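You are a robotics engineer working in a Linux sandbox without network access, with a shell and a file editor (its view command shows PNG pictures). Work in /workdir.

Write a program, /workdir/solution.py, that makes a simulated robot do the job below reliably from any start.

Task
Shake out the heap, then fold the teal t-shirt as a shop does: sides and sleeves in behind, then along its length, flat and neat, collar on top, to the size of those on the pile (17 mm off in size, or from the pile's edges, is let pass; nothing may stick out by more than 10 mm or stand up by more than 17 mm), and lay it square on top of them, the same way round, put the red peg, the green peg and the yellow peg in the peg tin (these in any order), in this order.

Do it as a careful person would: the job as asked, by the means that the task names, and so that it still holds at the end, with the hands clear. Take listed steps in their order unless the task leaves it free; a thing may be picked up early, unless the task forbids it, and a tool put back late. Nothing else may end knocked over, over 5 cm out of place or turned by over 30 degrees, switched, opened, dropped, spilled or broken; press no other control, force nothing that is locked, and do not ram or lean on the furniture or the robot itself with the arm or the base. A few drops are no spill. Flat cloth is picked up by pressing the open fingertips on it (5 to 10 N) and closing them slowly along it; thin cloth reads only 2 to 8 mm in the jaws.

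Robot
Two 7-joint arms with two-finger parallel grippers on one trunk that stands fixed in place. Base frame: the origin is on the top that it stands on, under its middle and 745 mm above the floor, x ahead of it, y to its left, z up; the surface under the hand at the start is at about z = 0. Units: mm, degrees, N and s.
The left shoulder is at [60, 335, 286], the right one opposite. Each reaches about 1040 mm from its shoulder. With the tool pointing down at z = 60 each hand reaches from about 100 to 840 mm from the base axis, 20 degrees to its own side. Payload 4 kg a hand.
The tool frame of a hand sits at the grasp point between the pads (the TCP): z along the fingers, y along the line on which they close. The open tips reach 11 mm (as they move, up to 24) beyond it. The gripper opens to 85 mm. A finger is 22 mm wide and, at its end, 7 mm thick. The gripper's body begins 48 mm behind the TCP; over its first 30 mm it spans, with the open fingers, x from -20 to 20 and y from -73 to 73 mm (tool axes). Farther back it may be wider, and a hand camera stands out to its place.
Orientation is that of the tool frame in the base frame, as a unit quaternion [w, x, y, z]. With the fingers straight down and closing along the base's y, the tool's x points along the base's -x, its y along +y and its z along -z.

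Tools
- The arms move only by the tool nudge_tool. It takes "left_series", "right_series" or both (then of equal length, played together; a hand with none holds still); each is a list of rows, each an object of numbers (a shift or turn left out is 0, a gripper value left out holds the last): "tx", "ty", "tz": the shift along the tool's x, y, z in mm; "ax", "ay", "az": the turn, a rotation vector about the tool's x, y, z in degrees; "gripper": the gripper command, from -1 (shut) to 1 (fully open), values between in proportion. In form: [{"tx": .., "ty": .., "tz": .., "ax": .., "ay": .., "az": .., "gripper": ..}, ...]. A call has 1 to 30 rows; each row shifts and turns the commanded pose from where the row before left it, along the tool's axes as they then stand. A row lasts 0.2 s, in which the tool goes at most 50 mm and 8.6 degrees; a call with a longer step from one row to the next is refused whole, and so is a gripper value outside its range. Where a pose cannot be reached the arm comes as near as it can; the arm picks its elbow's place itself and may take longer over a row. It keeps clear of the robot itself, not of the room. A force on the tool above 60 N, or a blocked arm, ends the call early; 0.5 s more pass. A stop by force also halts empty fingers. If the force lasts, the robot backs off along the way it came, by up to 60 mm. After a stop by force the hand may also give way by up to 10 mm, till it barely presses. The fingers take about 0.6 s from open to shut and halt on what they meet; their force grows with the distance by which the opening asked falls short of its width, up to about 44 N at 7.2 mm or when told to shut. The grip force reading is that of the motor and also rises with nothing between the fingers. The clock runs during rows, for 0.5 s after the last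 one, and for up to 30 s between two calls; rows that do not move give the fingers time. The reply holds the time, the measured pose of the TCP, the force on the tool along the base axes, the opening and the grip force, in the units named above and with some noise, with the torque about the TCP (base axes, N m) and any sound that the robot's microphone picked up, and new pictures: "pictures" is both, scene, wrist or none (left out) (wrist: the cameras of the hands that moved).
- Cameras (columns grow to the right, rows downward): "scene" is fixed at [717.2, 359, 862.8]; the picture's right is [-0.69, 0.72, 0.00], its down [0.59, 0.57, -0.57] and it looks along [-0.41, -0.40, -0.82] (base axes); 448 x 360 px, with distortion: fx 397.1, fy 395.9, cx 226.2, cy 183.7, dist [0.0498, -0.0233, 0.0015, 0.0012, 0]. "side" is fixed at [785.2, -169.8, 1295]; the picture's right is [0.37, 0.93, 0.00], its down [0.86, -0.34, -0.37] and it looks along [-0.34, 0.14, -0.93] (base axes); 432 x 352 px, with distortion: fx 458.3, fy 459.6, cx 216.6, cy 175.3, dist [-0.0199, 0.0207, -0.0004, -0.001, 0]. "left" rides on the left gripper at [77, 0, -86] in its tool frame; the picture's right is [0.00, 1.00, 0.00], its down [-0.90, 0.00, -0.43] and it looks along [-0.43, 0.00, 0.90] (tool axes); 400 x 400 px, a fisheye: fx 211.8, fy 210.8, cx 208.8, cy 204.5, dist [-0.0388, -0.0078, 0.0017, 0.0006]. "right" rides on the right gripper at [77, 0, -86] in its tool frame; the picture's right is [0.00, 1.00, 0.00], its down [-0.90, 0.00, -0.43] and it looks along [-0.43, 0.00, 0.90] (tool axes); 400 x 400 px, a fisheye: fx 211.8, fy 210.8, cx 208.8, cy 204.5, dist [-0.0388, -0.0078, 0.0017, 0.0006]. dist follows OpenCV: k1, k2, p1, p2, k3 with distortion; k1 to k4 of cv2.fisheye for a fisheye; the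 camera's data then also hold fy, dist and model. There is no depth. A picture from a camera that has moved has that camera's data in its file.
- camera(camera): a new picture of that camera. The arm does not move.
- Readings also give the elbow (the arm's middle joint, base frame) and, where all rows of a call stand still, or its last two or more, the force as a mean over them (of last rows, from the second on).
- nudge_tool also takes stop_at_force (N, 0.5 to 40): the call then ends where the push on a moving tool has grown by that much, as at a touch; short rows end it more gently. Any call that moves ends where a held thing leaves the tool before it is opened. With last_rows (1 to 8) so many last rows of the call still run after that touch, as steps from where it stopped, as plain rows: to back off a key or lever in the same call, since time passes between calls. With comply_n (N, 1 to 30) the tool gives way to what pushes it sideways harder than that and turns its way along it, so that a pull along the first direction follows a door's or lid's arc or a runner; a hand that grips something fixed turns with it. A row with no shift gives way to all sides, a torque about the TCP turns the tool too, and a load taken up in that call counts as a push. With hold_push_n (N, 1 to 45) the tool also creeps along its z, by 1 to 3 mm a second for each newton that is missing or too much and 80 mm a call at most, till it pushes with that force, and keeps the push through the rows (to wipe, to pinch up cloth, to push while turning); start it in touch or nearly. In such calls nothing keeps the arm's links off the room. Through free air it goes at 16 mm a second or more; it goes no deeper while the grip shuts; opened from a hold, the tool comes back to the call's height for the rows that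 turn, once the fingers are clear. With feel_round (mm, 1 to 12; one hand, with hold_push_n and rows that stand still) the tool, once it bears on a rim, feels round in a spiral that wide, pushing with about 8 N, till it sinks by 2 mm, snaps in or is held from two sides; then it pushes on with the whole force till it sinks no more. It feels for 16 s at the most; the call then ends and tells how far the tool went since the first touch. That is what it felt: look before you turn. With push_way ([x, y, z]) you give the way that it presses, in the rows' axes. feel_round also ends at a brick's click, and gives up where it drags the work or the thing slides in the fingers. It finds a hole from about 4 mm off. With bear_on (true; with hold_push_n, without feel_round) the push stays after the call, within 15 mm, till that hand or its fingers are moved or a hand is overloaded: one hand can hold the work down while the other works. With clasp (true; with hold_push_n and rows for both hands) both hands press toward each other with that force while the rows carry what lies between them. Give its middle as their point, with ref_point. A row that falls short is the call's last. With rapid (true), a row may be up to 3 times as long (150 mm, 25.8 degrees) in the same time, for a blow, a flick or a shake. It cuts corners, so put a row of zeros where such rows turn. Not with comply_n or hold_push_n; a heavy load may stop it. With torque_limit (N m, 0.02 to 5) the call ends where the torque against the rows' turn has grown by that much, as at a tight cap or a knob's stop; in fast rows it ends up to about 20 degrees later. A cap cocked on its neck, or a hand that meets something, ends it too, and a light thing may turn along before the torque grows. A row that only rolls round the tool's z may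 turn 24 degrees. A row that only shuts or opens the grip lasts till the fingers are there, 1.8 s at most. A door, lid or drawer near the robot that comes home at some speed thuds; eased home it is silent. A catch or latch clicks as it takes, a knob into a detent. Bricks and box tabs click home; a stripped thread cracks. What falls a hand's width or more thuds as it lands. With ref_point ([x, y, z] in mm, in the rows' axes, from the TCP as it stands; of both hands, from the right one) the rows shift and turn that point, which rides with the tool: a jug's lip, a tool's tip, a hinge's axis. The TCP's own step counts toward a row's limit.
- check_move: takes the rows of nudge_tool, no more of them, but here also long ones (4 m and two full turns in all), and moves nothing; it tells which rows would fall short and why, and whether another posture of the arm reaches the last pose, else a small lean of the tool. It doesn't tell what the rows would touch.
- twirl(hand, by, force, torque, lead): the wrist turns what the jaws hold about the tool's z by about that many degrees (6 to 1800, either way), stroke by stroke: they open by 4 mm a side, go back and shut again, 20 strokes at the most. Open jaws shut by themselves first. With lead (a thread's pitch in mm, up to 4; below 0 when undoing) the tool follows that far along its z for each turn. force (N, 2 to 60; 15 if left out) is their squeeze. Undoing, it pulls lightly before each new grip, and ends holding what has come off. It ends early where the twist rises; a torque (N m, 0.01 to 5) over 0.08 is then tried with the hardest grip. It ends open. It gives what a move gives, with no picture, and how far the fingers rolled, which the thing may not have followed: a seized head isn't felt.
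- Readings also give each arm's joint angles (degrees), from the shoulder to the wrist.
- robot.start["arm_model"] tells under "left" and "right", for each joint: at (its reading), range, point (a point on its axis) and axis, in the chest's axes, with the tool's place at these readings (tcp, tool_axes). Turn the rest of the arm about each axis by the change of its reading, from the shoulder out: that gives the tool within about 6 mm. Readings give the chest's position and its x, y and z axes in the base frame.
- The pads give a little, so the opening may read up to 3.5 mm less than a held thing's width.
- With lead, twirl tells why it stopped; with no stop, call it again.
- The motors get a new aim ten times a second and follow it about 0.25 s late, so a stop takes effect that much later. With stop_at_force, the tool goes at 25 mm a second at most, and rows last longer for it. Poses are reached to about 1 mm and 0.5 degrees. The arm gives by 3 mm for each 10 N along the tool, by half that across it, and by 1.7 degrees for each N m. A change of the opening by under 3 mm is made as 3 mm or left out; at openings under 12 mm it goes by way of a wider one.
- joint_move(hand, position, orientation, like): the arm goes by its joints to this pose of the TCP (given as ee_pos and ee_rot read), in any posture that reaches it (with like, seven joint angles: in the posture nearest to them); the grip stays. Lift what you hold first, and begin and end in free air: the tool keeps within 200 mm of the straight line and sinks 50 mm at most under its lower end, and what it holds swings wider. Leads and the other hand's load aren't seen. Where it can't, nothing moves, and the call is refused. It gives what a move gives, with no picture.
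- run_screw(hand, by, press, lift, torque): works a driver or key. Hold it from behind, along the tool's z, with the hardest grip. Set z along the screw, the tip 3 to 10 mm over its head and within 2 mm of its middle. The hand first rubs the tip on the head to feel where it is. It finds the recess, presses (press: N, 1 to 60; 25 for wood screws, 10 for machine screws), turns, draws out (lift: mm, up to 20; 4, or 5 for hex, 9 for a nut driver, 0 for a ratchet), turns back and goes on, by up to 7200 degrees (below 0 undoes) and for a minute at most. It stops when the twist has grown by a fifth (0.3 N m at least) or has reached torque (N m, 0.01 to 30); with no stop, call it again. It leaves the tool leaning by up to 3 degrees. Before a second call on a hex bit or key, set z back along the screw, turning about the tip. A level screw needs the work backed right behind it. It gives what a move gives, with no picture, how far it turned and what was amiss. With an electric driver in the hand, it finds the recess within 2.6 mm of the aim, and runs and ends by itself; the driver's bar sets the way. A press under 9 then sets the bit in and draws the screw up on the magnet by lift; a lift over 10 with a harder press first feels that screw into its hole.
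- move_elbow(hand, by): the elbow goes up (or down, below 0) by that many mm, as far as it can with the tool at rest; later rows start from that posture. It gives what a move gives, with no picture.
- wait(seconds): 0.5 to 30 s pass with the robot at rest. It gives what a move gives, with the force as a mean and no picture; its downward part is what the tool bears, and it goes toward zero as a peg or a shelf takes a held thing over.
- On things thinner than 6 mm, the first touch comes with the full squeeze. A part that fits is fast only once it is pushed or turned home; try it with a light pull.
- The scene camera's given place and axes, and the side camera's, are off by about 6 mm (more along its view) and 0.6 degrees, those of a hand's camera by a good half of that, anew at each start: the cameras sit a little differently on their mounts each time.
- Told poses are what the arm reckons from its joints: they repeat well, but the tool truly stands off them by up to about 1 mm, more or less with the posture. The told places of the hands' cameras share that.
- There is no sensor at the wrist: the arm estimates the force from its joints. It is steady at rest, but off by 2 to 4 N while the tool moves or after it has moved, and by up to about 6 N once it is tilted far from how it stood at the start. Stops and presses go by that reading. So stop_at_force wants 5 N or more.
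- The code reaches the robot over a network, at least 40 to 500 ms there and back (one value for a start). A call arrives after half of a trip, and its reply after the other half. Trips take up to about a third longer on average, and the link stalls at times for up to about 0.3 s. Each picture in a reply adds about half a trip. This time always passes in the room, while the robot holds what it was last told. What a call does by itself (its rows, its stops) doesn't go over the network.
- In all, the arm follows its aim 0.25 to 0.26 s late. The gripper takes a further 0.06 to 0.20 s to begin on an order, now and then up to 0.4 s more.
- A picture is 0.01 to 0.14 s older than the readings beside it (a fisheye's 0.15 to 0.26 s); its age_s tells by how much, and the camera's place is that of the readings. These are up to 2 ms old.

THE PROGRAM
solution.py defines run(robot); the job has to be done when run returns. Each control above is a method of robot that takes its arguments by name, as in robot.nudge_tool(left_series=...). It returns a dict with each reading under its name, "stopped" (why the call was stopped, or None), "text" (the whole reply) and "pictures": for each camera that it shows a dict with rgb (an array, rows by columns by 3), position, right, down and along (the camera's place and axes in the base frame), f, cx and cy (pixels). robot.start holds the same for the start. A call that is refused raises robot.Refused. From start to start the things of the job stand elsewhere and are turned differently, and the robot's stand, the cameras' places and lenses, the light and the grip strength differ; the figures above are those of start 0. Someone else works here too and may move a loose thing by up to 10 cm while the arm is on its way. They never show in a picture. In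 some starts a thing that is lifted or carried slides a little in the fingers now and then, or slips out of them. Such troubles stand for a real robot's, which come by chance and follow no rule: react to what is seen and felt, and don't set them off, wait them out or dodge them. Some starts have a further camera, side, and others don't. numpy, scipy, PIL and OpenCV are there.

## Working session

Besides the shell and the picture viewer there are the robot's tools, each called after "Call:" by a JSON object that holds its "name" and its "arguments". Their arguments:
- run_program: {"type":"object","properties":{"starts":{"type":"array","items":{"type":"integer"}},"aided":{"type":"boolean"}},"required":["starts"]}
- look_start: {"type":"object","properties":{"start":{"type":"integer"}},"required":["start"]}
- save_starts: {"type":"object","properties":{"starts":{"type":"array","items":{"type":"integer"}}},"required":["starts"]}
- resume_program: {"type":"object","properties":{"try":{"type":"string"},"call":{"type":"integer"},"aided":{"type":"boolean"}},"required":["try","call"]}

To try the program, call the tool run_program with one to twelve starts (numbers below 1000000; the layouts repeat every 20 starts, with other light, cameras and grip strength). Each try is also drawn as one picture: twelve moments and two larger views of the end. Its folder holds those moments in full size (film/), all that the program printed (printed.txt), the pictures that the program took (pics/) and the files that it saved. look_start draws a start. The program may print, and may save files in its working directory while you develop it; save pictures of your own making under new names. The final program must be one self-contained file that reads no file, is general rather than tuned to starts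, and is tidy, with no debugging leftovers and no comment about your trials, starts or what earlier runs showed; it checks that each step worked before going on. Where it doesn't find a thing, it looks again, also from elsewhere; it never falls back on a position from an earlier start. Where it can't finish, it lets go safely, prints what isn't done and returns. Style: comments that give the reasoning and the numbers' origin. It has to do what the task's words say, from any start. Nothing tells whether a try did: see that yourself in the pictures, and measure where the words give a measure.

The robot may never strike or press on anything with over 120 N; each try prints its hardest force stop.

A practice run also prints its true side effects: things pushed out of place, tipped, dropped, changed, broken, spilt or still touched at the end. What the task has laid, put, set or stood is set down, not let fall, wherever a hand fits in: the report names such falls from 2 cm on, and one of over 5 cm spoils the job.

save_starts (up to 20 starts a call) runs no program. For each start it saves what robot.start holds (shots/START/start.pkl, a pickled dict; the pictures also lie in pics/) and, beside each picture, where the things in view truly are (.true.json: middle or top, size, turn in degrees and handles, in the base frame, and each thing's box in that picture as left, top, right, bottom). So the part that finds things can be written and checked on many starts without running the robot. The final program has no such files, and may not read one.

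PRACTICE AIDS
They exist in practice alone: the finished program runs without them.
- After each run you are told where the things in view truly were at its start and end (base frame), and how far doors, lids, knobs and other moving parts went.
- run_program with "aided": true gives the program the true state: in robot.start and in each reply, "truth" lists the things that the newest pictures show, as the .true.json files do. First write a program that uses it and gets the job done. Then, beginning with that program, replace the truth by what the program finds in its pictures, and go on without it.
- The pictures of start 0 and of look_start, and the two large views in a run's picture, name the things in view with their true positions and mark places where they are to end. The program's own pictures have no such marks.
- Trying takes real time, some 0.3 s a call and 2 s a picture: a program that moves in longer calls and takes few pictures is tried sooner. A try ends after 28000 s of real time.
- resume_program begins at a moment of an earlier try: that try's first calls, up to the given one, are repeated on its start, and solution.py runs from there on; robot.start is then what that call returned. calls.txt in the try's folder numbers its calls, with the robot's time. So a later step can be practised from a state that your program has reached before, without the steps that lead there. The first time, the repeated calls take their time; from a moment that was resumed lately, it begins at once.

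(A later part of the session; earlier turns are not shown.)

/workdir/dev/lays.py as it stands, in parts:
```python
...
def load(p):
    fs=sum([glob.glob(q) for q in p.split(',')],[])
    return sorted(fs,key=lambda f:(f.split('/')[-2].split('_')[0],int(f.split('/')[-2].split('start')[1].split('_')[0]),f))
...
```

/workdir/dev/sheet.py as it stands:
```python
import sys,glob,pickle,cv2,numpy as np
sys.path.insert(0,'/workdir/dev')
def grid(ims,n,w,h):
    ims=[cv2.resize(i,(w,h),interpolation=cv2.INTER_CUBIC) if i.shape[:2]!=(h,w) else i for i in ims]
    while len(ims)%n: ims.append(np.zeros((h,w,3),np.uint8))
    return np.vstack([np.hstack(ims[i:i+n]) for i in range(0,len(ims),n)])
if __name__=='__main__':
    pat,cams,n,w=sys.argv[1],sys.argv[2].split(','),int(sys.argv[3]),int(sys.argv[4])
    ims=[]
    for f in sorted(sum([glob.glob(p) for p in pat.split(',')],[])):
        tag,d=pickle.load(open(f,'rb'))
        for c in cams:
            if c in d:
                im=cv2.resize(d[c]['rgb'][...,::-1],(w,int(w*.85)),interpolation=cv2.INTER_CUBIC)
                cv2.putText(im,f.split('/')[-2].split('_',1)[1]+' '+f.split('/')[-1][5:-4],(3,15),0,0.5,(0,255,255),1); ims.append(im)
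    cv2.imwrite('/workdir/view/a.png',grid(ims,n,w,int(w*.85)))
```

```bash
cd /workdir && cat src/g_fold.py src/h_pegs.py src/i_job.py
```

```text
# ------------------------------------------------------------------ folding

PILE_TOP = 51.0


class Folder(Opener):

    def find_pile(self):
        """From straight above, where the pile's sides do not show."""
        pink = largest(agreed([flatten(p, PILE_TOP) for p in self.pictures], lambda rgb: coloured(rgb, 'pink')))
        found = pile_top(self.view_from_above(MAP[pink].mean(0), 340), PILE_TOP) if pink.any() else None
        if found is None:
            raise Trouble('the pile was not found')
        self.pile, length, width = found
        self.pile.heading = wrap(self.pile.heading, 180)
        # The outline seen from above is that of the flat top, inside the rounded edges.
        self.length, self.width = length + 11, width + 11
        print('pile', self.pile.origin, found[0].heading, length, width)

    def turn_over(self, grips, across, radii, ends, height, lean):
        """Carry the pinched edge over its fold.

        across is the way from the edge to the fold and on, radii the cloth
        between each hand and the fold, ends how far each hand travels.
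        """
        path = []
        for angle in np.arange(22.5, 181, 22.5):
            c, s = way(angle)
            share = (1 - c) / 2
            poses = {}
            for hand, p in grips.items():
                # Under the circle round the fold, so that the cloth never pulls.
                rise = min(0.9 * radii[hand] * s, 0.8 * radii[hand] * (1 - abs(c)) + 30 * s)
                poses[hand] = tip_pose(hand, tip_of(p)[:2] + across * ends[hand] * share, rise + height * share ** 0.5,
                                       p[3], p[4:] - across * lean * angle / 180)
            path.append(poses)
        return path

    def side_spots(self, frame, side):
        """Ways to take a side, best first: at the hem's corner and on the sleeve,
        where they lie farthest out. Across the hem, a hand can lean to reach farther."""
        out = way(frame.heading + 90 * side)

        def best(places):
            options = []
            for u, extra in places:
                edge = self.shirt.edge(frame.at(u, 0), out)
                for bite in (9, 15, 21):
                    spot = Spot(frame.at(u, side * (edge - bite)), bearing(out))
                    options.append((20 * self.table.cramped(spot.xy, spot.outward, 40) + bite + extra - 0.3 * edge, spot))
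            return min(options, key=lambda option: option[0])[1]

        far = best([(u, 0.15 * abs(u - V.get('sleeve', 340))) for u in range(280, 371, 10)])
        options = []
        for extra, near in ((0, best([(22, 0), (34, 6), (50, 20)])), (V.get('corner', 60), self.corner_spot(frame, WIDTH, side))):
            for order in (HANDS, HANDS[::-1]) if near else ():
                spots = dict(zip(order, (near, far)))
                options.append((pinch_poses(spots)[0] + extra + 10 * (order[0] == HANDS[side < 0]), spots))
        return [spots for _, spots in sorted(options, key=lambda option: option[0])]

    def fold_side(self, frame, side, line):
        """Fold one side over; line(u) is how far from the middle the fold is to lie."""
        out = way(frame.heading + 90 * side)

        def path(grips):
            radii, ends = {}, {}
            for hand, spot in spots.items():
                u, v = frame.local(spot.xy)
                radii[hand] = side * v - max(11, spot.opening / 2 * way(spot.outward) @ out) - line(u)
                ends[hand] = side * frame.local(tip_of(grips[hand]))[1] - (line(u) - radii[hand] + V.get('loop', 8))
            print('side', side, {hand: (frame.local(s.xy), line(frame.local(s.xy)[0])) for hand, s in spots.items()}, radii, ends)
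            return self.turn_over(grips, -out, radii, ends, V.get('height', 18), V.get('lean', 40))

        for spots in self.side_spots(frame, side):
            poses = pinch_poses(spots)[1]
            above = {hand: shifted(p, dz=130) for hand, p in poses.items()}
            if self.arms.reaches(together([above, poses] + path(poses))):
                break
        else:
            raise Trouble('a side of the shirt is out of reach')
        self.carry(path(self.pinch(spots)), step=30)
        self.check_grip()
        self.release(opening=30, wipe=-V['wipe'] * out if V.get('wipe') else None)

    def strip_edges(self, frame, side):
        return np.array([self.shirt.edge(frame.at(u, 0), way(frame.heading + 90 * side)) for u in STATIONS])

    def again(self, step, *arguments):
        """A pinch that missed has spoilt nothing: look, and try once more."""
        for tries in (2, 1, 0):
            try:
                return step(*arguments)
            except Missed as missed:
                print(missed)
                if not tries:
                    raise
                self.release()
                self.look(z=8)

    def fold_sides(self, frame):
        """The strip is made 8 mm narrower at the hem, which goes underneath and must not show."""
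        def width(u):
            return self.width - 8 * (300 - u) / 300

        first = V.get('first', -1)
        self.again(self.fold_side, frame, first, lambda u: width(u) / 2)
        self.look(z=6)
        print('edges', self.strip_edges(frame, 1).round(), self.strip_edges(frame, -1).round())
        done = np.poly1d(np.polyfit(STATIONS, self.strip_edges(frame, first), 1))
        self.again(self.fold_side, frame, -first, lambda u: width(u) / 2 + np.clip(width(u) / 2 - done(u), -12, 12))
        self.look(z=8)
        print('edges', self.strip_edges(frame, 1).round(), self.strip_edges(frame, -1).round())

    def end_spots(self, frame, opening, bite, floor, v):
        """The two corners at the far end of the strip or the folded shirt."""
        out = way(frame.heading)
        spots = {}
        for hand in HANDS:
            start = frame.at(0, SIDE[hand] * v)
            spots[hand] = Spot(start + (self.shirt.edge(start, out) - bite) * out, frame.heading, opening, floor=floor)
        return spots

    def fold_length(self, heading):
        """Bring the shoulders over the hem, which turns the chest up."""
        frame, length, width = package(self.shirt.mask, heading)
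        print('strip', frame.origin, frame.heading, length, width)
        out = way(frame.heading)
        spots = self.end_spots(frame, V.get('open2', 46), V.get('bite2', 14), 1.5, 72)
        grips = self.pinch(spots)
        line = length / 2 - self.length - V.get('allow', 20)
        radii, ends = {}, {}
        for hand, spot in spots.items():
            radii[hand] = frame.local(spot.xy)[0] - spot.opening / 2 - line
            ends[hand] = frame.local(tip_of(grips[hand]))[0] - (line - radii[hand])
        # The hands come no nearer to the trunk than x = 240: first draw the strip away as far as that takes.
        pull = max(0, 240 - min(tip_of(grips[hand])[0] - ends[hand] * out[0] for hand in HANDS))
        print('length', line, radii, ends, pull)
        drawn = {hand: tip_pose(hand, tip_of(p)[:2] + pull * out, 8, p[3], p[4:]) for hand, p in grips.items()}
        self.carry([drawn] + self.turn_over(drawn, -out, radii, ends, V.get('height2', 14), V.get('lean2', 10)), step=30)
        self.check_grip()
        self.release(opening=30, wipe=-V.get('wipe2', 45) * out if V.get('wipe2', 45) else None)

    def transfer_path(self, frame, length, grips, hang):
        """Peel the folded shirt off the table, and the way to lay it on the pile."""
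        half = np.linalg.norm(grips['left'][:2] - grips['right'][:2]) / 2
        start = np.mean([frame.local(tip_of(p))[0] for p in grips.values()])

        def over(place, u, z):
            return {hand: tip_pose(hand, place.at(u, SIDE[hand] * half), z, grips[hand][3] + place.heading - frame.heading,
                                   -SIDE[hand] * 6 * way(place.heading + 90)) for hand in HANDS}

        first = -self.length / 2 - V.get('over', 20)
        last = start - length / 2 + self.length / 2 + (length - self.length) / 2 + V.get('drag', 8)
        lift = [over(frame, start - 25, 50), over(frame, start - 0.7 * hang, hang + 10),
                over(frame, start - 0.7 * hang, hang + PILE_TOP + 50), over(self.pile, first, hang + PILE_TOP + 50)]
        lay = [over(self.pile, first, hang + PILE_TOP + 15), over(self.pile, first + 70, hang + PILE_TOP - 30),
               over(self.pile, last - 30, PILE_TOP + 40), over(self.pile, last, PILE_TOP + V.get('height3', 14))]
        return lift, lay

    def transfer(self, heading):
        frame, length, width = package(self.shirt.mask, heading)
        print('package', frame.origin, frame.heading, length, width)
        opening = V.get('wide', 56)
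        spots = self.end_spots(frame, opening, opening / 2 - 12, 3, V.get('v', 70))
        grips = self.pinch(spots, self.pile.heading - frame.heading)
        lift, lay = self.transfer_path(frame, length, grips, length - opening + 20)
        self.carry(lift, step=35)
        self.check_grip()
        self.carry(lay, step=25)
        self.check_grip()
        self.release(opening=40, wipe=V.get('wipe3', 40) * way(self.pile.heading) if V.get('wipe3', 40) else None)


STATIONS = np.array([30, 90, 150, 210, 270, 330, 375])       # where the strip's width is measured


# --------------------------------------------------------------------- pegs

PEG_LENGTH = 90.0
TIN = (125.0, 90.0)      # outside; its walls are 3 mm thick
TIN_FLOOR, TIN_RIM = 13.0, 44.0
CARRY = 60.0             # height of the fingertips with a peg: just over the rim, so that a slip falls little


def peg_cells(picture, name, z):
    """Cells of a peg's colour, and the cells of which that can be told: in view, and
    away from the shirts and the tray, whose edges can look alike."""
    rgb, valid = flatten(picture, z)
    large = morph(coloured(rgb, 'teal') | coloured(rgb, 'pink') | coloured(rgb, 'orange'), cv2.MORPH_OPEN, 10)
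    valid &= ~morph(large & valid, cv2.MORPH_DILATE, 12)
    return coloured(rgb, name) & valid, valid


def find_peg(picture, name, z=14.0):
    """The peg's frame, or None: the best place for a bar of its colour with none
    of that colour round it, which tells it from the red carpet too."""
    mask, valid = peg_cells(picture, name, z)
    offsets = np.stack(np.meshgrid(*[np.arange(-70, 71, CELL)] * 2, indexing='ij'), -1)
    options = []
    for heading in np.arange(0, 180, 7.5):
        u, v = abs(np.moveaxis(turned(offsets, -heading), -1, 0))
        bar, flanks, ends = ((part / part.sum()).astype(np.float32) for part in (
            (u < 40) & (v < 4.5), (u < 40) & (abs(v - 16) < 3), (abs(u - 61) < 6) & (v < 6)))
        score = (cv2.filter2D(mask.astype(np.float32), -1, bar)
                 - cv2.filter2D((mask | ~valid).astype(np.float32), -1, 1.3 * flanks + 0.4 * ends))
        options.append((score.max(), heading, MAP.reshape(-1, 2)[score.argmax()]))
    score, heading, middle = max(options, key=lambda option: option[0])
    if score < 0.35:
        return None
    u, v = Frame(middle, heading).local(MAP[mask]).T
    own = (abs(u) < 56) & (abs(v) < 11)
    slope, offset = np.polyfit(u[own], v[own], 1)
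    along = (u[own].min() + u[own].max()) / 2 if np.ptp(u[own]) < PEG_LENGTH + 10 else 0.0
    return Frame(Frame(middle, heading).at(along, offset + slope * along), heading + np.degrees(np.arctan(slope)))


def find_tin(picture, slack):
    """The tin's frame, u along it, or None. Seen aslant, its side adds to its
    outline, for which slack (mm) allows."""
    rgb, valid = flatten(picture, TIN_RIM)
    blue = morph(coloured(rgb, 'blue') & valid, cv2.MORPH_OPEN, 2)
    labels, count = ndimage.label(morph(blue, cv2.MORPH_CLOSE, 14))
    for label in range(1, count + 1):
        box = cv2.boxPoints(cv2.minAreaRect(MAP[labels == label].astype(np.float32)))
        long, short = sorted((box[1] - box[0], box[2] - box[1]), key=np.linalg.norm, reverse=True)
        excess = np.linalg.norm([long, short], axis=1) + CELL - TIN
        if (excess > -12).all() and (excess < slack).all():
            return Frame(box.mean(0), wrap(bearing(long), 180))
    return None


class PegPacker(Hands):
    """Puts the pegs in the tin with the right hand, on whose side they lie."""

    def search(self, find, near=None):
        """Look where a thing was last seen, then all over the table; what is
        found from high up is looked at again from 240 mm straight above it."""
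        if near is not None:
            found = find(self.view_from_above(near, 155))
            if found and np.linalg.norm(found.origin - near) < 40:
                return found
        for xy in ((580, -380), (580, -60), (330, -480), (330, -120), (470, 200)):
            found = find(self.view_from_above(np.array(xy, float), 320))
            if found:
                found = find(self.view_from_above(found.origin, 155))
            if found:
                return found
        return None

    def locate_tin(self):
        self.tin = self.search(lambda picture: find_tin(picture, 40), self.tin and self.tin.origin)
        if self.tin is None:
            raise Trouble('the peg tin was not found')

    def in_tin(self, peg):
        """Both ends within the walls; a peg that leans on the rim has one beyond them."""
        ends = self.tin.local(peg.at(np.array([-1, 1]) * (PEG_LENGTH / 2 - 3), 0))
        return (abs(ends) < np.array(TIN) / 2 - 2).all()

    def pegs_outside(self):
        self.locate_tin()
        self.pegs = {name: find_peg(self.picture, name, TIN_FLOOR + 8) for name in PEGS}
        self.packed = {name: peg for name, peg in self.pegs.items() if peg and self.in_tin(peg)}
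        return [name for name in PEGS if name not in self.packed]

    def pack_pegs(self):
        self.tin = None
        self.park('left')
        for attempt in range(12):
            outside = self.pegs_outside()
            if not outside:
                return
            name = outside[attempt % len(outside)]
            try:
                self.pick_peg(name)
                self.put_peg(name)
            except Trouble as trouble:
                print(trouble)
                self.set_down()
        raise Trouble('not in the tin: the %s peg' % ', the '.join(self.pegs_outside()))

    def has_peg(self):
        """A peg is 15 mm thick, and the pads give by up to 3.5 mm."""
        return 6 < self.arms.opening('right') < 20

    def pick_peg(self, name):
        arms = self.arms
        peg = self.search(lambda picture: find_peg(picture, name), self.pegs[name] and self.pegs[name].origin)
        if peg is None:
            raise Trouble('the %s peg was not found' % name)
        print('peg', name, peg.origin, peg.heading)
        heading = wrap(peg.heading, 180, middle=self.tin.heading)
        # 30 mm leaves 7 mm a side for the camera's error, and fits between a peg and its neighbours.
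        p = Spot(peg.origin, heading + 90, 30, floor=0).poses('right', facing=heading)[0][1]
        arms.move({'right': [(shifted(p, dz=CARRY + 20), 30), shifted(p, dz=30)]})
        p = arms.touch_down('right', p[2] - 1)
        beside = self.beside_board(peg, tip_of(p)[2])
        if beside is not None:
            # One finger stands on the board and the peg lies below it: draw the peg away first.
            p = shifted(p, *(9 * beside), 2.5)
            arms.move({'right': [(shifted(p, *(-9 * beside)), None), (p, 22, 4)]})
            p = arms.touch_down('right', tip_reach(22) - 1)
        p = shifted(p, dz=2.5)
        arms.move({'right': [p, (p, 0), (p, 0, 2)]})
        if self.has_peg():
            arms.move({'right': [shifted(p, dz=CARRY - tip_of(p)[2])]}, step=20)
        if not self.has_peg():
            raise Trouble('the %s peg is not in the fingers' % name)

    def beside_board(self, peg, floor):
        """If the fingers stopped on the 9 mm board though the peg has bare wood
        on one side: the way to that side."""
        rgb, _ = flatten(self.picture, 5)
        wood = [sample(wooden(rgb), peg.at(np.arange(-10, 11, 4.0), side * 13)).mean() for side in (1, -1)]
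        if floor > 5 and max(wood) > 0.7:
            return way(peg.heading + (90 if wood[0] > wood[1] else -90))
        return None

    def put_peg(self, name):
        arms = self.arms
        # With the camera over the tin: it may have been moved, and the peg may have slid.
        grip = arms.goal['right']
        lean = grip[4:] @ way(grip[3])
        heading = wrap(self.tin.heading, 180, middle=grip[3])
        p = tip_pose('right', self.tin.origin - 77 * way(heading), CARRY, heading, lean * way(heading))
        picture = balanced(arms.move({'right': [p]}, step=30, pictures='wrist')['pictures']['right'])
        self.keep_picture('carry', picture)
        tin = find_tin(picture, 14)
        if tin is None or not self.has_peg():
            raise Trouble('the tin has moved, or the peg has slipped')
        print('tin', self.tin.origin, self.tin.heading, tin.origin, tin.heading)
        self.tin = tin
        u, v = Frame(tip_of(p)[:2], heading).local(MAP[peg_cells(picture, name, CARRY + 6)[0]]).T
        end = u[(abs(v) < 10) & (u < 75)]
        slid = np.clip(end.max() - PEG_LENGTH / 2, -20, 20) if len(end) else 0.0
        # The walls leave 18 mm to either side of the middle for a peg and the opening fingers.
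        taken = [tin.local(peg.origin)[1] for peg in self.packed.values()]
        slot = max((18, -18, 0), key=lambda v: min([abs(v - other) for other in taken], default=0))
        print('slid', slid, 'slot', slot, taken)
        heading = wrap(tin.heading, 180, middle=heading)
        p = tip_pose('right', tin.at(0, slot) - slid * way(heading), CARRY, heading, lean * way(heading))
        arms.move({'right': [p, shifted(p, dz=TIN_RIM + 6 - CARRY)]}, step=30)
        p = arms.touch_down('right', p[2] - CARRY + TIN_FLOOR + 1)
        self.let_peg_go(p)

    def let_peg_go(self, p):
        p = shifted(p, dz=1.5)
        self.arms.insist({'right': [(p, 24), (p, 24, 2), (shifted(p, dz=70), 24, 3)]})

    def set_down(self):
        """After a mishap: a peg still held goes back on whatever is beneath it."""
        try:
            p = self.arms.touch_down('right', tip_reach(0)) if self.has_peg() else self.arms.goal['right']
            self.let_peg_go(p)
        except Trouble as trouble:
            print(trouble)


class Job(Folder, PegPacker):

    def survey(self):
        """Bring both cameras over the heap, and choose the lane."""
        pictures = [balanced(p) for p in self.robot.start['pictures'].values()]
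        teal = [flatten(p, 30) for p in pictures]
        votes = sum((coloured(rgb, 'teal') & valid).astype(int) for rgb, valid in teal)
        heap = largest(morph(votes >= min(2, votes.max()), cv2.MORPH_OPEN, 6))
        y = np.clip(MAP[heap].mean(0)[1], -250, 250) if votes.any() and heap.any() else 0.0
        apart = {hand: pose([400, y + SIDE[hand] * 210], 380, self.arms.goal[hand][3]) for hand in HANDS}
        self.carry([apart])
        for hand in HANDS:
            self.arms.repose(hand, pose(apart[hand], 380))
        self.look(y)
        self.lane = self.table.lane()
        print('lane', self.lane.origin, self.lane.heading)
```

```bash
cd /workdir && cat dev/harness.py dev/e6.py dev/e5.py dev/fake.py /tmp/fk1.py; cat dev/meas.py dev/fin.py dev/rows.py dev/lg.sh; grep -n "def pile_top" -A28 old/src_008/c_vision.py
```

```text
# ======== dev harness
import os, sys, time, pickle, traceback
def START(): return int(os.getcwd().split('start')[-1].split('_')[0])
V = {}
class Spy:
    def __init__(s, robot):
        s.r = robot; s.start = robot.start; s.Refused = robot.Refused; s.t0 = time.time(); s.n = 0; s.truth = {}; s.clock = 0
        s.take(robot.start)
    def take(s, rep):
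        for x in rep.get('truth', []) or []:
            if 'centre' in x: s.truth[x['name']] = x
    def __getattr__(s, name):
        f = getattr(s.r, name)
        def g(**kw):
            if s.clock > V.get('limit', 9999): raise SystemError('sim time limit')
            rep = f(**kw); s.n += 1; s.take(rep)
            if 'left_ee_pos' in rep and name != 'check_move':
                s.clock = rep['clock']
                n = max([len(v) for k, v in kw.items() if k.endswith('series')] + [0])
                fr = sys._getframe(1)
                while fr.f_code.co_name in ('move', 'carry', 'insist'): fr = fr.f_back
                print(f"   #{s.n} {time.time()-s.t0:.0f}/{rep['clock']:.1f} {fr.f_code.co_name} n{n} " + ' '.join(
                    f"{h[0].upper()}{np.round(rep[h+'_ee_pos']).astype(int).tolist()} w{rep[h+'_gripper_width']} f{np.round(rep[h+'_wrist_force']).astype(int).tolist()} j{np.round(rep[h+'_joint angles'])[[2,5,6]].astype(int).tolist()} e{round(rep[h+'_elbow'][2])}".replace(', ', ',') for h in HANDS)
                    + (' STOP ' + str(rep['stopped']) if rep['stopped'] else '')
                    + ''.join(' |' + l for l in rep['text'].split('\n') if not l.startswith(('clock', 'left_', 'right_', 'chest', 'left joints', 'right joints', 'truth')))[:300])
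            return rep
        return g
SPY = None
_snaps = [0]
def keep(tag, pictures, quiet=False, **more):
    _snaps[0] += 1
    t = SPY.truth.get('teal t-shirt')
    print('SNAP', _snaps[0], tag, t and not quiet and str({k: (np.array(v).astype(int).tolist() if k != 'lies_open' else v) for k, v in t.items() if k in ('top_z', 'own_corners', 'corners', 'lies_open', 'neck')}).replace(', ', ','))
    pickle.dump(dict(tag=tag, pictures=list(pictures), truth=dict(SPY.truth), call=SPY.n, **more), open(f'snap_{_snaps[0]:03d}_{tag}.pkl', 'wb'))
_last = ['start']
def traced(cls, *names):
    for name in names:
        def make(f, name):
            def g(self, *a, **k):
                _last[0] = name; return f(self, *a, **k)
            return g
        setattr(cls, name, make(getattr(cls, name), name))
def _keep_look(self, y, z):
    more = {}
    keep(_last[0].replace('_', ''), [self.arms.read['pictures'][h] for h in HANDS], yc=y, more=more, lane=self.lane and (self.lane.origin, self.lane.heading), z=z)
Hands.keep_look = _keep_look
Hands.keep_picture = lambda self, tag, p: keep(tag, [p], quiet=True, lane=self.lane and (self.lane.origin, self.lane.heading))
def harness(main):
    def run(robot):
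        global SPY
        out = sys.stdout; sys.stdout = open('log.txt', 'w', buffering=1)
        np.set_printoptions(legacy='1.25', precision=1, suppress=True)
        SPY = Spy(robot); err = None
        try: main(SPY)
        except Exception: traceback.print_exc(file=sys.stdout); err = traceback.format_exc()[-200:]
        sys.stdout = out
        print('real', round(time.time() - SPY.t0), err or '')
    return run

traced(Job, 'tip_pass', 'hem_pass', 'shoulder_pass', 'abandon', 'fold_side', 'fold_length', 'transfer')
def profile(J, F, z, tag, far=200):
    A = J.arms
    h = F.heading + 90
    p = pose(F.at(0, far), z + 43, h, -70 * way(h))
    up = pose(F.at(0, far + 60), 260, h, -25 * way(h))
    try:
        A.move({'left': [shifted(A.goal['left'], dz=max(0, 200 - A.goal['left'][2])), (up, 85)]})
        if A.reaches({'left': [p]}):
            A.move({'left': [p, (p, 85, 2)]}, pictures='wrist')
            keep(tag, [A.read['pictures']['left']], F=(F.origin, F.heading))
            A.move({'left': [up]})
    except Trouble as t: print(t)
def stereo(J, F, z, tag):
    ps = []
    for dv in (-55, 0, 55):
        J.view_from_above(F.at(0, dv), z); ps.append(J.arms.read['pictures']['right'])
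    keep(tag, ps, F=(F.origin, F.heading))
def main(robot):
    S = START(); V.update(dict(limit=560, passes=11), **VARIANTS[S]); print(V)
    J = Job(robot); J.survey(); J.find_pile(); J.look()
    frame = J.open_shirt()
    J.fold_sides(frame)
    J.again(J.fold_length, frame.heading)
    J.look(z=15)
    J.park('left'); J.find_pile()
    F = package(J.shirt.mask, frame.heading)[0]
    stereo(J, F, 170, 'tablestereo'); J.look(z=15)
    J.again(J.transfer, frame.heading)
    J.park('left')
    stereo(J, J.pile, 220, 'pile')
    J.park('right')
    profile(J, J.pile, 85, 'profile')
    # patting: both shut hands come down on the pinch marks
    A = J.arms; P = J.pile
    at = lambda u, z: {h: tip_pose(h, P.at(u, SIDE[h] * 68), z, P.heading + 90 * SIDE[h], -SIDE[h] * 8 * way(P.heading + 90)) for h in HANDS}
    A.move({h: [(p, 0)] for h, p in at(90, 200).items()})
    if V.get('pat') == 'press':
        J.carry([at(90, 105)]); J.carry([at(90, PILE_TOP + 9)], step=15, loaded=True); J.carry([at(90, 105), at(-90, 105)]); J.carry([at(-90, PILE_TOP + 11)], step=15, loaded=True); J.carry([at(-90, 130)])
    else:
        J.carry([at(20, 105)]); J.carry([at(20, PILE_TOP + 24), at(135, PILE_TOP + 16)], step=15, loaded=True); J.carry([at(135, 120), at(-20, 120)])
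        J.carry([at(-20, PILE_TOP + 26), at(-120, PILE_TOP + 18)], step=15, loaded=True); J.carry([at(-120, 130)])
    J.park('left'); J.view_from_above(P.origin, 220); keep('patted', [A.read['pictures']['right']], F=(P.origin, P.heading))
    J.park('right'); profile(J, J.pile, 85, 'profile2')
A_ = dict(lean=40, height=18); B_ = dict(lean=10, height=13, wipe=40); C_ = dict(lean=35, height=16, wipe=40)
VARIANTS = {
 0: dict(A_, pat='press'), 1: dict(B_, shoulders=1, wide=44), 2: dict(C_, wipe2=0, lean2=35, pat='press'), 3: dict(A_, shoulders=1, wipe3=0, pat='press'),
 4: dict(B_, lean2=30), 5: dict(C_, shoulders=1, wide=44, wipe3=0), 6: dict(A_, corner=-30, wide=44, pat='press'),
 7: dict(B_, wipe2=0, pat='press'), 8: dict(C_, lean2=30), 9: dict(B_, corner=-30, wipe3=0, pat='press'),
 12: dict(C_, shoulders=1), 14: dict(A_, wipe2=0, wide=44)}
run = harness(main)

def dry(J):
    A = J.arms; L = J.lane
    def chk(name, legs):
        r = SPY.check_move(**A.series(A.plan(legs, 400, 60))); print('DRY', name, {k: v for k, v in r.items() if k != 'truth'} if name == 'swap-90 90 -90' else r['text'][:330].replace('\n', ' | '))
    half = 143
    for hl, hr in ((90, -90), (-90, -90), (90, 90), (-90, 90)):
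        H = {'left': hl + L.heading, 'right': hr + L.heading}
        top = J.pair(HOIST, 0, HIGH, half, H, lean=15)
        for turn in (-90, 90):
            side, path = J.across(half, H, turn); chk(f'swap{turn} {hl} {hr}', together([top] + path))
        chk(f'hemlay {hl} {hr}', together([top, J.pair(LENGTH + 65, 0, 410, half, H, lean=15), J.pair(100, 0, 40, half, H), J.pair(25, 0, 6, half, H), J.pair(-20, 0, 6, half, H), J.pair(-20, 0, 76, half, H)]))
    H = dict.fromkeys(HANDS, L.heading); first = max(-80, 185 - L.origin[0])
    for h, hang in ((235, 340), (125, 365), (100, 420)):
        chk(f'away {h}', together([J.pair(HOIST, 0, HIGH, h, H, lean=15), J.pair(first, 0, hang + 25, h, H, lean=15), J.pair(first + 190, 0, hang - 100, h, H, lean=8), J.pair(385, 0, 7, h, H)]))
    for side in (1, -1):
        out = way(L.heading + 90 * side)
        near, far = Spot(L.at(22, side * 149), bearing(out)), Spot(L.at(340, side * 200), bearing(out))
        for order in (HANDS, HANDS[::-1]):
            held = dict(zip(order, (near, far))); c, g = pinch_poses(held)
            R = dict(zip(order, (38, 88)))
            for lean in (10, 40):
                p = J.turn_over(g, -out, R, {h: 2 * R[h] for h in R}, 15, lean)
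                chk(f'side{side} near={order[0]} cost{c:.0f} lean{lean}', together([{h: shifted(q, dz=130) for h, q in g.items()}, g] + p + [{h: shifted(q, *(-40 * out), 60) for h, q in p[-1].items()}]))
    held = {h: Spot(L.at(400, SIDE[h] * 72), L.heading, 46) for h in HANDS}; c, g = pinch_poses(held); out = way(L.heading)
    pull = max(0, 240 - L.at(-40, 0)[0]); drawn = {h: tip_pose(h, tip_of(p)[:2] + pull * out, 8, p[3], p[4:]) for h, p in g.items()}
    p = J.turn_over(drawn, -out, dict.fromkeys(HANDS, 215), dict.fromkeys(HANDS, 440), 14, 10)
    chk(f'length {c:.0f} {pull:.0f} gap{gap(*g.values()):.0f} {[q[3] for q in g.values()]}', together([{h: shifted(q, dz=130) for h, q in g.items()}, g, drawn] + p + [{h: shifted(q, *(-45 * out), dz) for h, q in p[-1].items()} for dz in (0, 70)]))
    F = Frame(L.at(pull + 50, 0), L.heading); held = {h: Spot(F.at(96, SIDE[h] * 70), L.heading, 56) for h in HANDS}; c, g = pinch_poses(held, J.pile.heading - F.heading)
    lift, lay = J.transfer_path(F, 225, g, 190); out = way(J.pile.heading)
    chk(f'transfer {c:.0f} gap{min(gap(*q.values()) for q in lift + lay):.0f} {[q[3] for q in g.values()]}', together([{h: shifted(q, dz=130) for h, q in g.items()}, g] + lift + lay + [{h: shifted(q, *(40 * out), dz) for h, q in lay[-1].items()} for dz in (0, 70)]))
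def main(robot):
    print('wall', time.time())
    J = Job(robot); J.survey(); J.find_pile(); J.look()
    try: dry(J)
    except Exception: traceback.print_exc(file=sys.stdout)
    view = J.view_from_above
    def v(xy, z):
        p = view(xy, z); keep('pegview', [p], quiet=True); return p
    J.view_from_above = v
    J.pack_pegs(); J.park('right')
    print('wall', time.time())
run = harness(main)
"""kinematic stand-in, only to catch crashes: poses follow the rows, pictures are replayed"""
import pickle, json, numpy as np, os, sys
from scipy.spatial.transform import Rotation as R
class Fake:
    class Refused(Exception): pass
    def __init__(s, S, pics=None):
        s.start = pickle.load(open(f'/workdir/shots/{S}/start.pkl', 'rb')); s.pics = pics or s.start['pictures']
        s.start['truth'] = json.load(open(f'/workdir/shots/{S}/pics/000_scene.true.json'))['things']
        s.st = dict(s.start)
    def out(s):
        s.st['pictures'] = s.pics() if callable(s.pics) else s.pics; s.st['text'] = ''; return dict(s.st)
    def camera(s, camera): return {'pictures': s.out()['pictures']}
    def check_move(s, **kw): json.dumps(kw); return {'text': 'fine'}
    def wait(s, seconds): s.st['clock'] += seconds; return s.out()
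    def joint_move(s, hand, position, orientation, like=None):
        s.st[hand + '_ee_pos'] = position; s.st[hand + '_ee_rot'] = orientation; return s.out()
    def nudge_tool(s, rapid=False, **kw):
        n = 0
        for h in ('left', 'right'):
            rows = kw.get(h + '_series')
            if not rows: continue
            assert len(rows) <= 30 and n in (0, len(rows)); n = len(rows); json.dumps(rows)
            p = np.array(s.st[h + '_ee_pos']); w, x, y, z = s.st[h + '_ee_rot']; r = R.from_quat([x, y, z, w])
            for row in rows:
                t = np.array([row.get(k, 0) for k in ('tx', 'ty', 'tz')]); a = np.array([row.get(k, 0) for k in ('ax', 'ay', 'az')])
                assert np.linalg.norm(t) <= (150 if rapid else 50) and np.linalg.norm(a) <= (25.8 if rapid else 8.6), row
                p = p + r.apply(t); r = r * R.from_rotvec(a, degrees=True)
                if 'gripper' in row: s.st[h + '_gripper_width'] = max(float(os.environ.get('GRIP', 3.5)), (row['gripper'] + 1) * 42.5)
            x, y, z, w = r.as_quat(); s.st[h + '_ee_pos'] = p.tolist(); s.st[h + '_ee_rot'] = [w, x, y, z]
        s.st['clock'] += n * .2 + .5
        return s.out()
if __name__ == '__main__':
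    S = int(sys.argv[1]); os.makedirs(f'/tmp/fk/x_start{S}', exist_ok=True); os.chdir(f'/tmp/fk/x_start{S}')
    sys.path.insert(0, '/workdir'); import solution
    solution.run(Fake(S % 20))
import sys,os,pickle,glob
sys.path[:0]=['/workdir','/workdir/dev']
from fake import Fake
import solution as S
start=int(sys.argv[1]); seq=sys.argv[2].split(',')
os.makedirs(f'/tmp/fk/x_start{start}',exist_ok=True); os.chdir(f'/tmp/fk/x_start{start}')
L=lambda n: pickle.load(open(glob.glob(f'/workdir/runs/004_start{n.split(":")[0]}/snap_0{n.split(":")[1]}*')[0],'rb'))['pictures']
F=Fake(start); it=iter(seq); cur=[None]; nt=F.nudge_tool
def nudge(**kw):
    if kw.get('pictures')=='wrist':
        n=next(it,seq[-1]); p=L(n); F.pics=dict(F.start['pictures'],left=p[0],right=p[-1])
    return nt(**kw)
F.nudge_tool=nudge
S.run(F)
import sys
sys.path[:0]=['/workdir/dev']
from lays import *
np.set_printoptions(legacy='1.25',precision=0,suppress=True)
run=sys.argv[1]
for s in sys.argv[2].split(','):
  for tag in sys.argv[3].split(','):
    for f in load(f'/workdir/runs/{run}_start{s}/snap*_{tag}.pkl'):
        d=pickle.load(open(f,'rb')); t=d['truth']['teal t-shirt']; k=d['truth']['folded pink t-shirt']
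        F=Frame(k['centre'][:2],k['yaw']-90); c=F.local(np.array(t['corners']))
        q=[c[np.argmax(c@np.array(w))] for w in((-1,-1),(-1,1),(1,1),(1,-1))]
        ps=d['pictures']; p=balanced(ps[len(ps)//2]); m=Shirt([p],62); u,v=F.local(m.rim).T; G,l,w=package(m.mask,F.heading)
        print(s,tag,'corners',np.array(q).round().astype(int).tolist(),'neck',F.local(t['neck']),'hem',F.local(np.array(t['own_corners'][:2]))[:,0],'top',t['top_z'],'| seen',F.local(d['F'][0]),round(d['F'][1]-F.heading,1),'| box',np.array([u.min(),u.max(),v.min(),v.max()]),'pk',F.local(G.origin),round(G.heading-F.heading,1),round(l),round(w))
"""fin.py run starts tags width: close-ups. tag[:index]; ortho for top views, raw for profiles"""
import sys
sys.path[:0]=['/workdir/dev']
from lays import *
run,starts,tags=sys.argv[1],sys.argv[2].split(','),sys.argv[3].split(','); W=int(sys.argv[4]) if len(sys.argv)>4 else 380
def bright(im):
    m=coloured(im[...,::-1].copy(),'teal'); g=150/max(40,np.median(im[...,1][m])) if m.any() else 1
    return np.clip(im*g,0,255).astype(np.uint8)
ims=[]
for s in starts:
    for tag in tags:
        tg,_,ix=tag.partition(':'); ix=int(ix or -1)
        fs=load(f'/workdir/runs/{run}_start{s}/snap*_{tg}.pkl')
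        if len(fs)<=max(ix,-ix-1): ims.append(np.zeros((W,W,3),np.uint8)); continue
        f=fs[ix]; d=pickle.load(open(f,'rb')); t=d['truth'].get('teal t-shirt'); c=np.mean(t['corners'],0) if t else np.r_[d['F'][0],d.get('z',60)]
        if tg.startswith('profile'):
            p=d['pictures'][0]; F=Frame(*d['F']); U,Z=np.meshgrid(np.linspace(150,-150,W),np.linspace(210,-90,W)*0.5+20)
            uv=project(p,np.dstack([F.at(U,0*U+40),Z])).astype(np.float32); im=cv2.remap(p['rgb'][...,::-1],uv[...,0],uv[...,1],cv2.INTER_CUBIC)
            for z in (51,72,89): y=int(np.argmin(abs(Z[:,0]-z))); cv2.line(im,(0,y),(20,y),(0,255,255)); cv2.line(im,(W-20,y),(W,y),(0,255,255))
        else:
            R=235 if tg in('foldside','hempass','shoulderpass') else 160; z=68 if c[2]>40 else 10
            g=np.stack(np.meshgrid(np.linspace(-R,R,W)+c[0],np.linspace(-R,R,W)+c[1],indexing='ij'),-1)
            ps=d['pictures'] if len(d['pictures'])!=3 else d['pictures'][1:2]
            im=np.mean([flatten(balanced(p),z,g)[0] for p in ps],0).astype(np.uint8)[...,::-1].copy()
            px=lambda p:(int((p[1]-c[1]+R)/2/R*W),int((p[0]-c[0]+R)/2/R*W))
            if c[2]>40:
                k=d['truth'].get('folded pink t-shirt'); F=Frame(k['centre'][:2],k['yaw']-90) if k else Frame(*d['F'])
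                cv2.polylines(im,[np.array([px(p) for p in F.at(np.array([1,1,-1,-1])*114.5,np.array([1,-1,-1,1])*94.5)])],True,(255,255,255),1)
            if t:
                for q,col in zip(t['own_corners']+[t['neck']],[(0,0,255)]*2+[(255,0,0)]*2+[(255,255,255)]): cv2.circle(im,px(q),3,col,-1)
                for q in t['corners']: cv2.drawMarker(im,px(q),(0,255,255),0,7)
        im=bright(im); cv2.putText(im,f"{s} {tag} "+(f"top{t['top_z']:.0f}" if t else ''),(3,15),0,0.5,(0,0,0),2); ims.append(im)
n=len(tags)*max(1,1900//W//len(tags))
cv2.imwrite('/workdir/view/a.png',grid(ims,n,W,W))
"""one row of top views a start: rows.py run starts width [tags]"""
import sys
sys.path[:0]=['/workdir/dev']
from lays import *
run,starts,w=sys.argv[1],sys.argv[2].split(','),int(sys.argv[3]); tags=sys.argv[4].split(',') if len(sys.argv)>4 else None
rows=[]
for s in starts:
    ims=[]
    for f in load(f'/workdir/runs/{run}_start{s}/snap*.pkl'):
        tag=f.split('_')[-1][:-4]
        if tag in('start','pile','oblique','hanging','carry','pegview','profile','profile2','patted','tablestereo') or (tags and tag not in tags): continue
        d,sh,im,px=tile(f); ims.append(crop(im,d,f,str(d['truth'].get('teal t-shirt',{}).get('lies_open',''))))
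    rows.append(ims)
n=min(max(map(len,rows)),1900//w); out=[]
for r in rows: out+=r+[np.zeros((300,330,3),np.uint8)]*(-len(r)%n)
cv2.imwrite('/workdir/view/a.png',grid(out,n,w,int(w*300/330)))
#!/bin/bash
# lg.sh run start [from to]
sed -n "${3:-1},${4:-9999}p" /workdir/runs/$1_start$2/log.txt | sed -E 's/^ +//; s/ [0-9]+\/([0-9]+)\.[0-9]/ \1/; s/ \|$//; s/\(the readings are from after the stop\)//; s/; the commanded pose is now the measured one//g' | cut -c1-${W:-250}
251:def pile_top(picture, z):
252-    """The pink shirt's frame (at its middle, u from its collar to its fold), length and width."""
253-    rgb, valid = flatten(picture, z)
254-    mask = largest(morph(coloured(rgb, 'pink') & valid, cv2.MORPH_OPEN, 3))
255-    if mask.sum() * CELL ** 2 < 25000:
256-        return None
257-    return package(ndimage.binary_fill_holes(mask))
258-
259-
260-def package(mask, heading=None):
261-    """Frame, length and width of a folded shirt. Its long sides give the heading;
262-    the collar's end is the one whose corners are cut by the shoulders."""
263-    rim = outline(mask)
264-    known = heading is not None
265-    if not known:
266-        box = cv2.boxPoints(cv2.minAreaRect(rim.astype(np.float32)))
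267-        heading = bearing(max(box[1] - box[0], box[2] - box[1], key=np.linalg.norm))
268-    for _ in range(2):
269-        u, v = turned(rim, -heading).T
270-        flank = abs(u - (u.min() + u.max()) / 2) < 0.36 * np.ptp(u)
271-        lines = [np.polyfit(u[flank & side], v[flank & side], 1) for side in (v > v.mean(), v < v.mean())]
272-        heading += np.degrees(np.arctan(np.mean(lines, 0)[0]))
273-    middle = (u.min() + u.max()) / 2
274-    left, right = (np.polyval(line, middle) for line in lines)
275-    frame = Frame(turned([middle, (left + right) / 2], heading), heading)
276-    if not known and frame.local(MAP[mask]).mean(0)[0] < 0:
277-        frame.heading += 180
278-    frame.heading = wrap(frame.heading)
279-    return frame, np.ptp(u) + CELL, left - right + CELL
```

```bash
cd /workdir && cat dev/lays.py; ls runs/008_start1; python3 -c "
import json; t=json.load(open('shots/1/pics/000_scene.true.json'))
for x in t['things']: print({k:v for k,v in x.items() if k!='box'})
print({k:v for k,v in t.items() if k!='things'})"; python3 dev/fin.py 008 1,4,7 foldside:0,foldside:1,foldlength:0,pile,profile 370; python3 dev/meas.py 008 1,2,3,4,5,6,7,9,12 pile
```

```text
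import sys,glob,pickle
sys.path[:0]=['/workdir/dev','/workdir/src']
from sheet import grid
exec(''.join(open(f).read() for f in sorted(glob.glob('/workdir/src/[a-z]_*.py'))))
def load(p):
    fs=sum([glob.glob(q) for q in p.split(',')],[])
    return sorted(fs,key=lambda f:(f.split('/')[-2].split('_')[0],int(f.split('/')[-2].split('start')[1].split('_')[0]),f))
def tile(f,draw=True):
    d=pickle.load(open(f,'rb')); d['pictures']=[balanced(p) for p in d['pictures']]; sh=Shirt(d['pictures'])
    (a,va),(b,vb)=sh.views[0],sh.views[-1]
    w=np.clip((MAP[...,1]-d['yc'])/60+.5,0.001,.999)*va; w2=(1-w)*vb+1e-6
    im=((a*w[...,None]+b*w2[...,None])/(w+w2)[...,None]).astype(np.uint8)[...,::-1].copy()
    t=d['truth'].get('teal t-shirt')
    px=lambda p:(int((p[1]-MAP_Y[0])/CELL),int((p[0]-MAP_X[0])/CELL))
    if draw and t:
        for c,col in zip(t['own_corners']+[t['neck']],[(0,0,255)]*2+[(255,0,0)]*2+[(255,255,255)]): cv2.circle(im,px(c),3,col,-1)
    return d,sh,im,px
def crop(im,d,f,txt=''):
    j=px0=int((d['yc']+20-MAP_Y[0])/CELL); im=im[55:355,max(0,j-165):max(0,j-165)+330].copy()
    cv2.putText(im,f.split('/')[-2].split('_start')[1]+' '+f.split('/')[-1][6:-4]+' '+txt,(3,15),0,0.5,(0,0,0),3)
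    cv2.putText(im,f.split('/')[-2].split('_start')[1]+' '+f.split('/')[-1][6:-4]+' '+txt,(3,15),0,0.5,(0,255,255),1); return im
if __name__=='__main__':
    ims=[]
    for f in load(sys.argv[1]):
        d,sh,im,px=tile(f); ims.append(crop(im,d,f,str(d['truth'].get('teal t-shirt',{}).get('lies_open',''))))
    w=int(sys.argv[3]); cv2.imwrite('/workdir/view/a.png',grid(ims,int(sys.argv[2]),w,int(w*300/330)))
calls.txt
film
film.png
log.txt
pics
printed.txt
snap_001_start.pkl
snap_002_start.pkl
snap_003_tippass.pkl
snap_004_abandon.pkl
snap_005_hanging.pkl
snap_006_hempass.pkl
snap_007_hanging.pkl
snap_008_hempass.pkl
snap_009_shoulderpass.pkl
snap_010_foldside.pkl
snap_011_foldside.pkl
snap_012_foldlength.pkl
snap_013_tablestereo.pkl
snap_014_foldlength.pkl
snap_015_pile.pkl
snap_016_profile.pkl
snap_017_patted.pkl
snap_018_profile2.pkl
solution.py
{'name': 'teal t-shirt', 'centre': [463.0, -11.0, 32.0], 'corners': [[511.0, -128.0, 8.0], [561.0, -55.0, 2.0], [392.0, 88.0, 4.0], [362.0, 40.0, 4.0]], 'top_z': 111.0, 'own_corners': [[384.0, -16.0, 1.0], [456.0, -7.0, 1.0], [512.0, -109.0, 1.0], [408.0, 66.0, 1.0]], 'lies_open': 0.21, 'neck': [547.0, -33.0, 5.0]}
{'name': 'red peg', 'centre': [609.0, -391.0, 16.0], 'size': [90.0, 15.0, 15.0], 'yaw': -169.0, 'tilt': 0, 'foot_top_z': [9.0, 24.0]}
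{'name': 'peg tin', 'top': [615.0, -482.0, 13.0], 'size': [119.0, 84.0], 'yaw': -173.0}
{'name': 'green peg', 'centre': [599.0, -338.0, 16.0], 'size': [90.0, 15.0, 15.0], 'yaw': -176.0, 'tilt': 0, 'foot_top_z': [9.0, 24.0]}
{'name': 'yellow peg', 'centre': [622.0, -252.0, 16.0], 'size': [90.0, 15.0, 15.0], 'yaw': -85.0, 'tilt': 0, 'foot_top_z': [9.0, 24.0]}
{'name': 'peg tin', 'centre': [615.0, -482.0, 27.0], 'size': [125.0, 90.0, 35.0], 'yaw': -173.0, 'tilt': 0, 'foot_top_z': [9.0, 44.0]}
{'name': 'peg board', 'centre': [606.0, -398.0, 5.0], 'size': [280.0, 140.0, 9.0], 'yaw': 97.0, 'tilt': 0, 'foot_top_z': [0.0, 9.0]}
{'name': 'folded pink t-shirt', 'centre': [351.0, -299.0, 40.0], 'size': [189.0, 229.0, 21.0], 'yaw': 83.0, 'tilt': 0, 'foot_top_z': [30.0, 51.0]}
{'name': 'folded yellow t-shirt', 'centre': [342.0, -283.0, 19.0], 'size': [189.0, 229.0, 21.0], 'yaw': 80.0, 'tilt': 0, 'foot_top_z': [7.0, 31.0]}
{'name': 'linen board', 'centre': [345.0, -295.0, 5.0], 'size': [240.0, 270.0, 9.0], 'yaw': 82.0, 'tilt': 0, 'foot_top_z': [0.0, 9.0]}
{'time_s': 0.0}
1 pile corners [[-83, -106], [-92, 94], [108, 92], [121, -93]] neck [-93.  -8.] hem [-53. -53.] top 87.0 | seen [0. 2.] 1.1 | box [-111.  127. -105.  105.] pk [8. 3.] 2.6 235 203
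2 pile corners [[-73, -104], [-106, 76], [93, 91], [115, -85]] neck [-98.  -8.] hem [-67. -61.] top 89.0 | seen [ 3. -3.] 1.4 | box [-114.  117. -107.   96.] pk [7. 2.] 4.3 227 192
3 pile corners [[-85, -109], [-108, 78], [107, 94], [119, -88]] neck [-102.   -4.] hem [-46. -45.] top 91.0 | seen [7. 1.] 0.6 | box [-116.  136. -112.  100.] pk [13. -1.] 3.8 246 201
4 pile corners [[-82, -100], [-87, 97], [101, 90], [105, -94]] neck [-97. -10.] hem [-75. -94.] top 81.0 | seen [3. 1.] 0.9 | box [-111.  110. -103.  108.] pk [-0.  2.] -0.1 222 202
5 pile corners [[-95, -101], [-96, 96], [99, 90], [110, -95]] neck [-97. -15.] hem [-53. -69.] top 83.0 | seen [-1. -4.] 3.8 | box [-111.  118. -105.  100.] pk [ 3. -2.] 0.9 229 201
6 pile corners [[-82, -107], [-92, 98], [106, 94], [103, -95]] neck [-98.  -5.] hem [-94. -69.] top 86.0 | seen [8. 7.] 1.2 | box [-110.  118. -105.  118.] pk [4. 8.] 1.1 232 214
7 pile corners [[-96, -92], [-99, 95], [110, 96], [107, -99]] neck [-95.  -3.] hem [-94. -92.] top 83.0 | seen [6. 3.] 0.8 | box [-108.  119. -107.  109.] pk [5. 4.] 1.6 230 210
9 pile corners [[-101, -92], [-101, 75], [89, 81], [93, -94]] neck [-96. -10.] hem [-98. -81.] top 90.0 | seen [ 6. -6.] 0.6 | box [-110.  108. -110.   87.] pk [ 2. -8.] 3.3 224 191
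12 pile corners [[-88, -98], [-92, 108], [101, 98], [104, -97]] neck [-109.   -6.] hem [-55. -76.] top 96.0 | seen [-19. -17.] 10.5 | box [-123.  116. -111.  121.] pk [-1.  8.] 1.2 240 216
```

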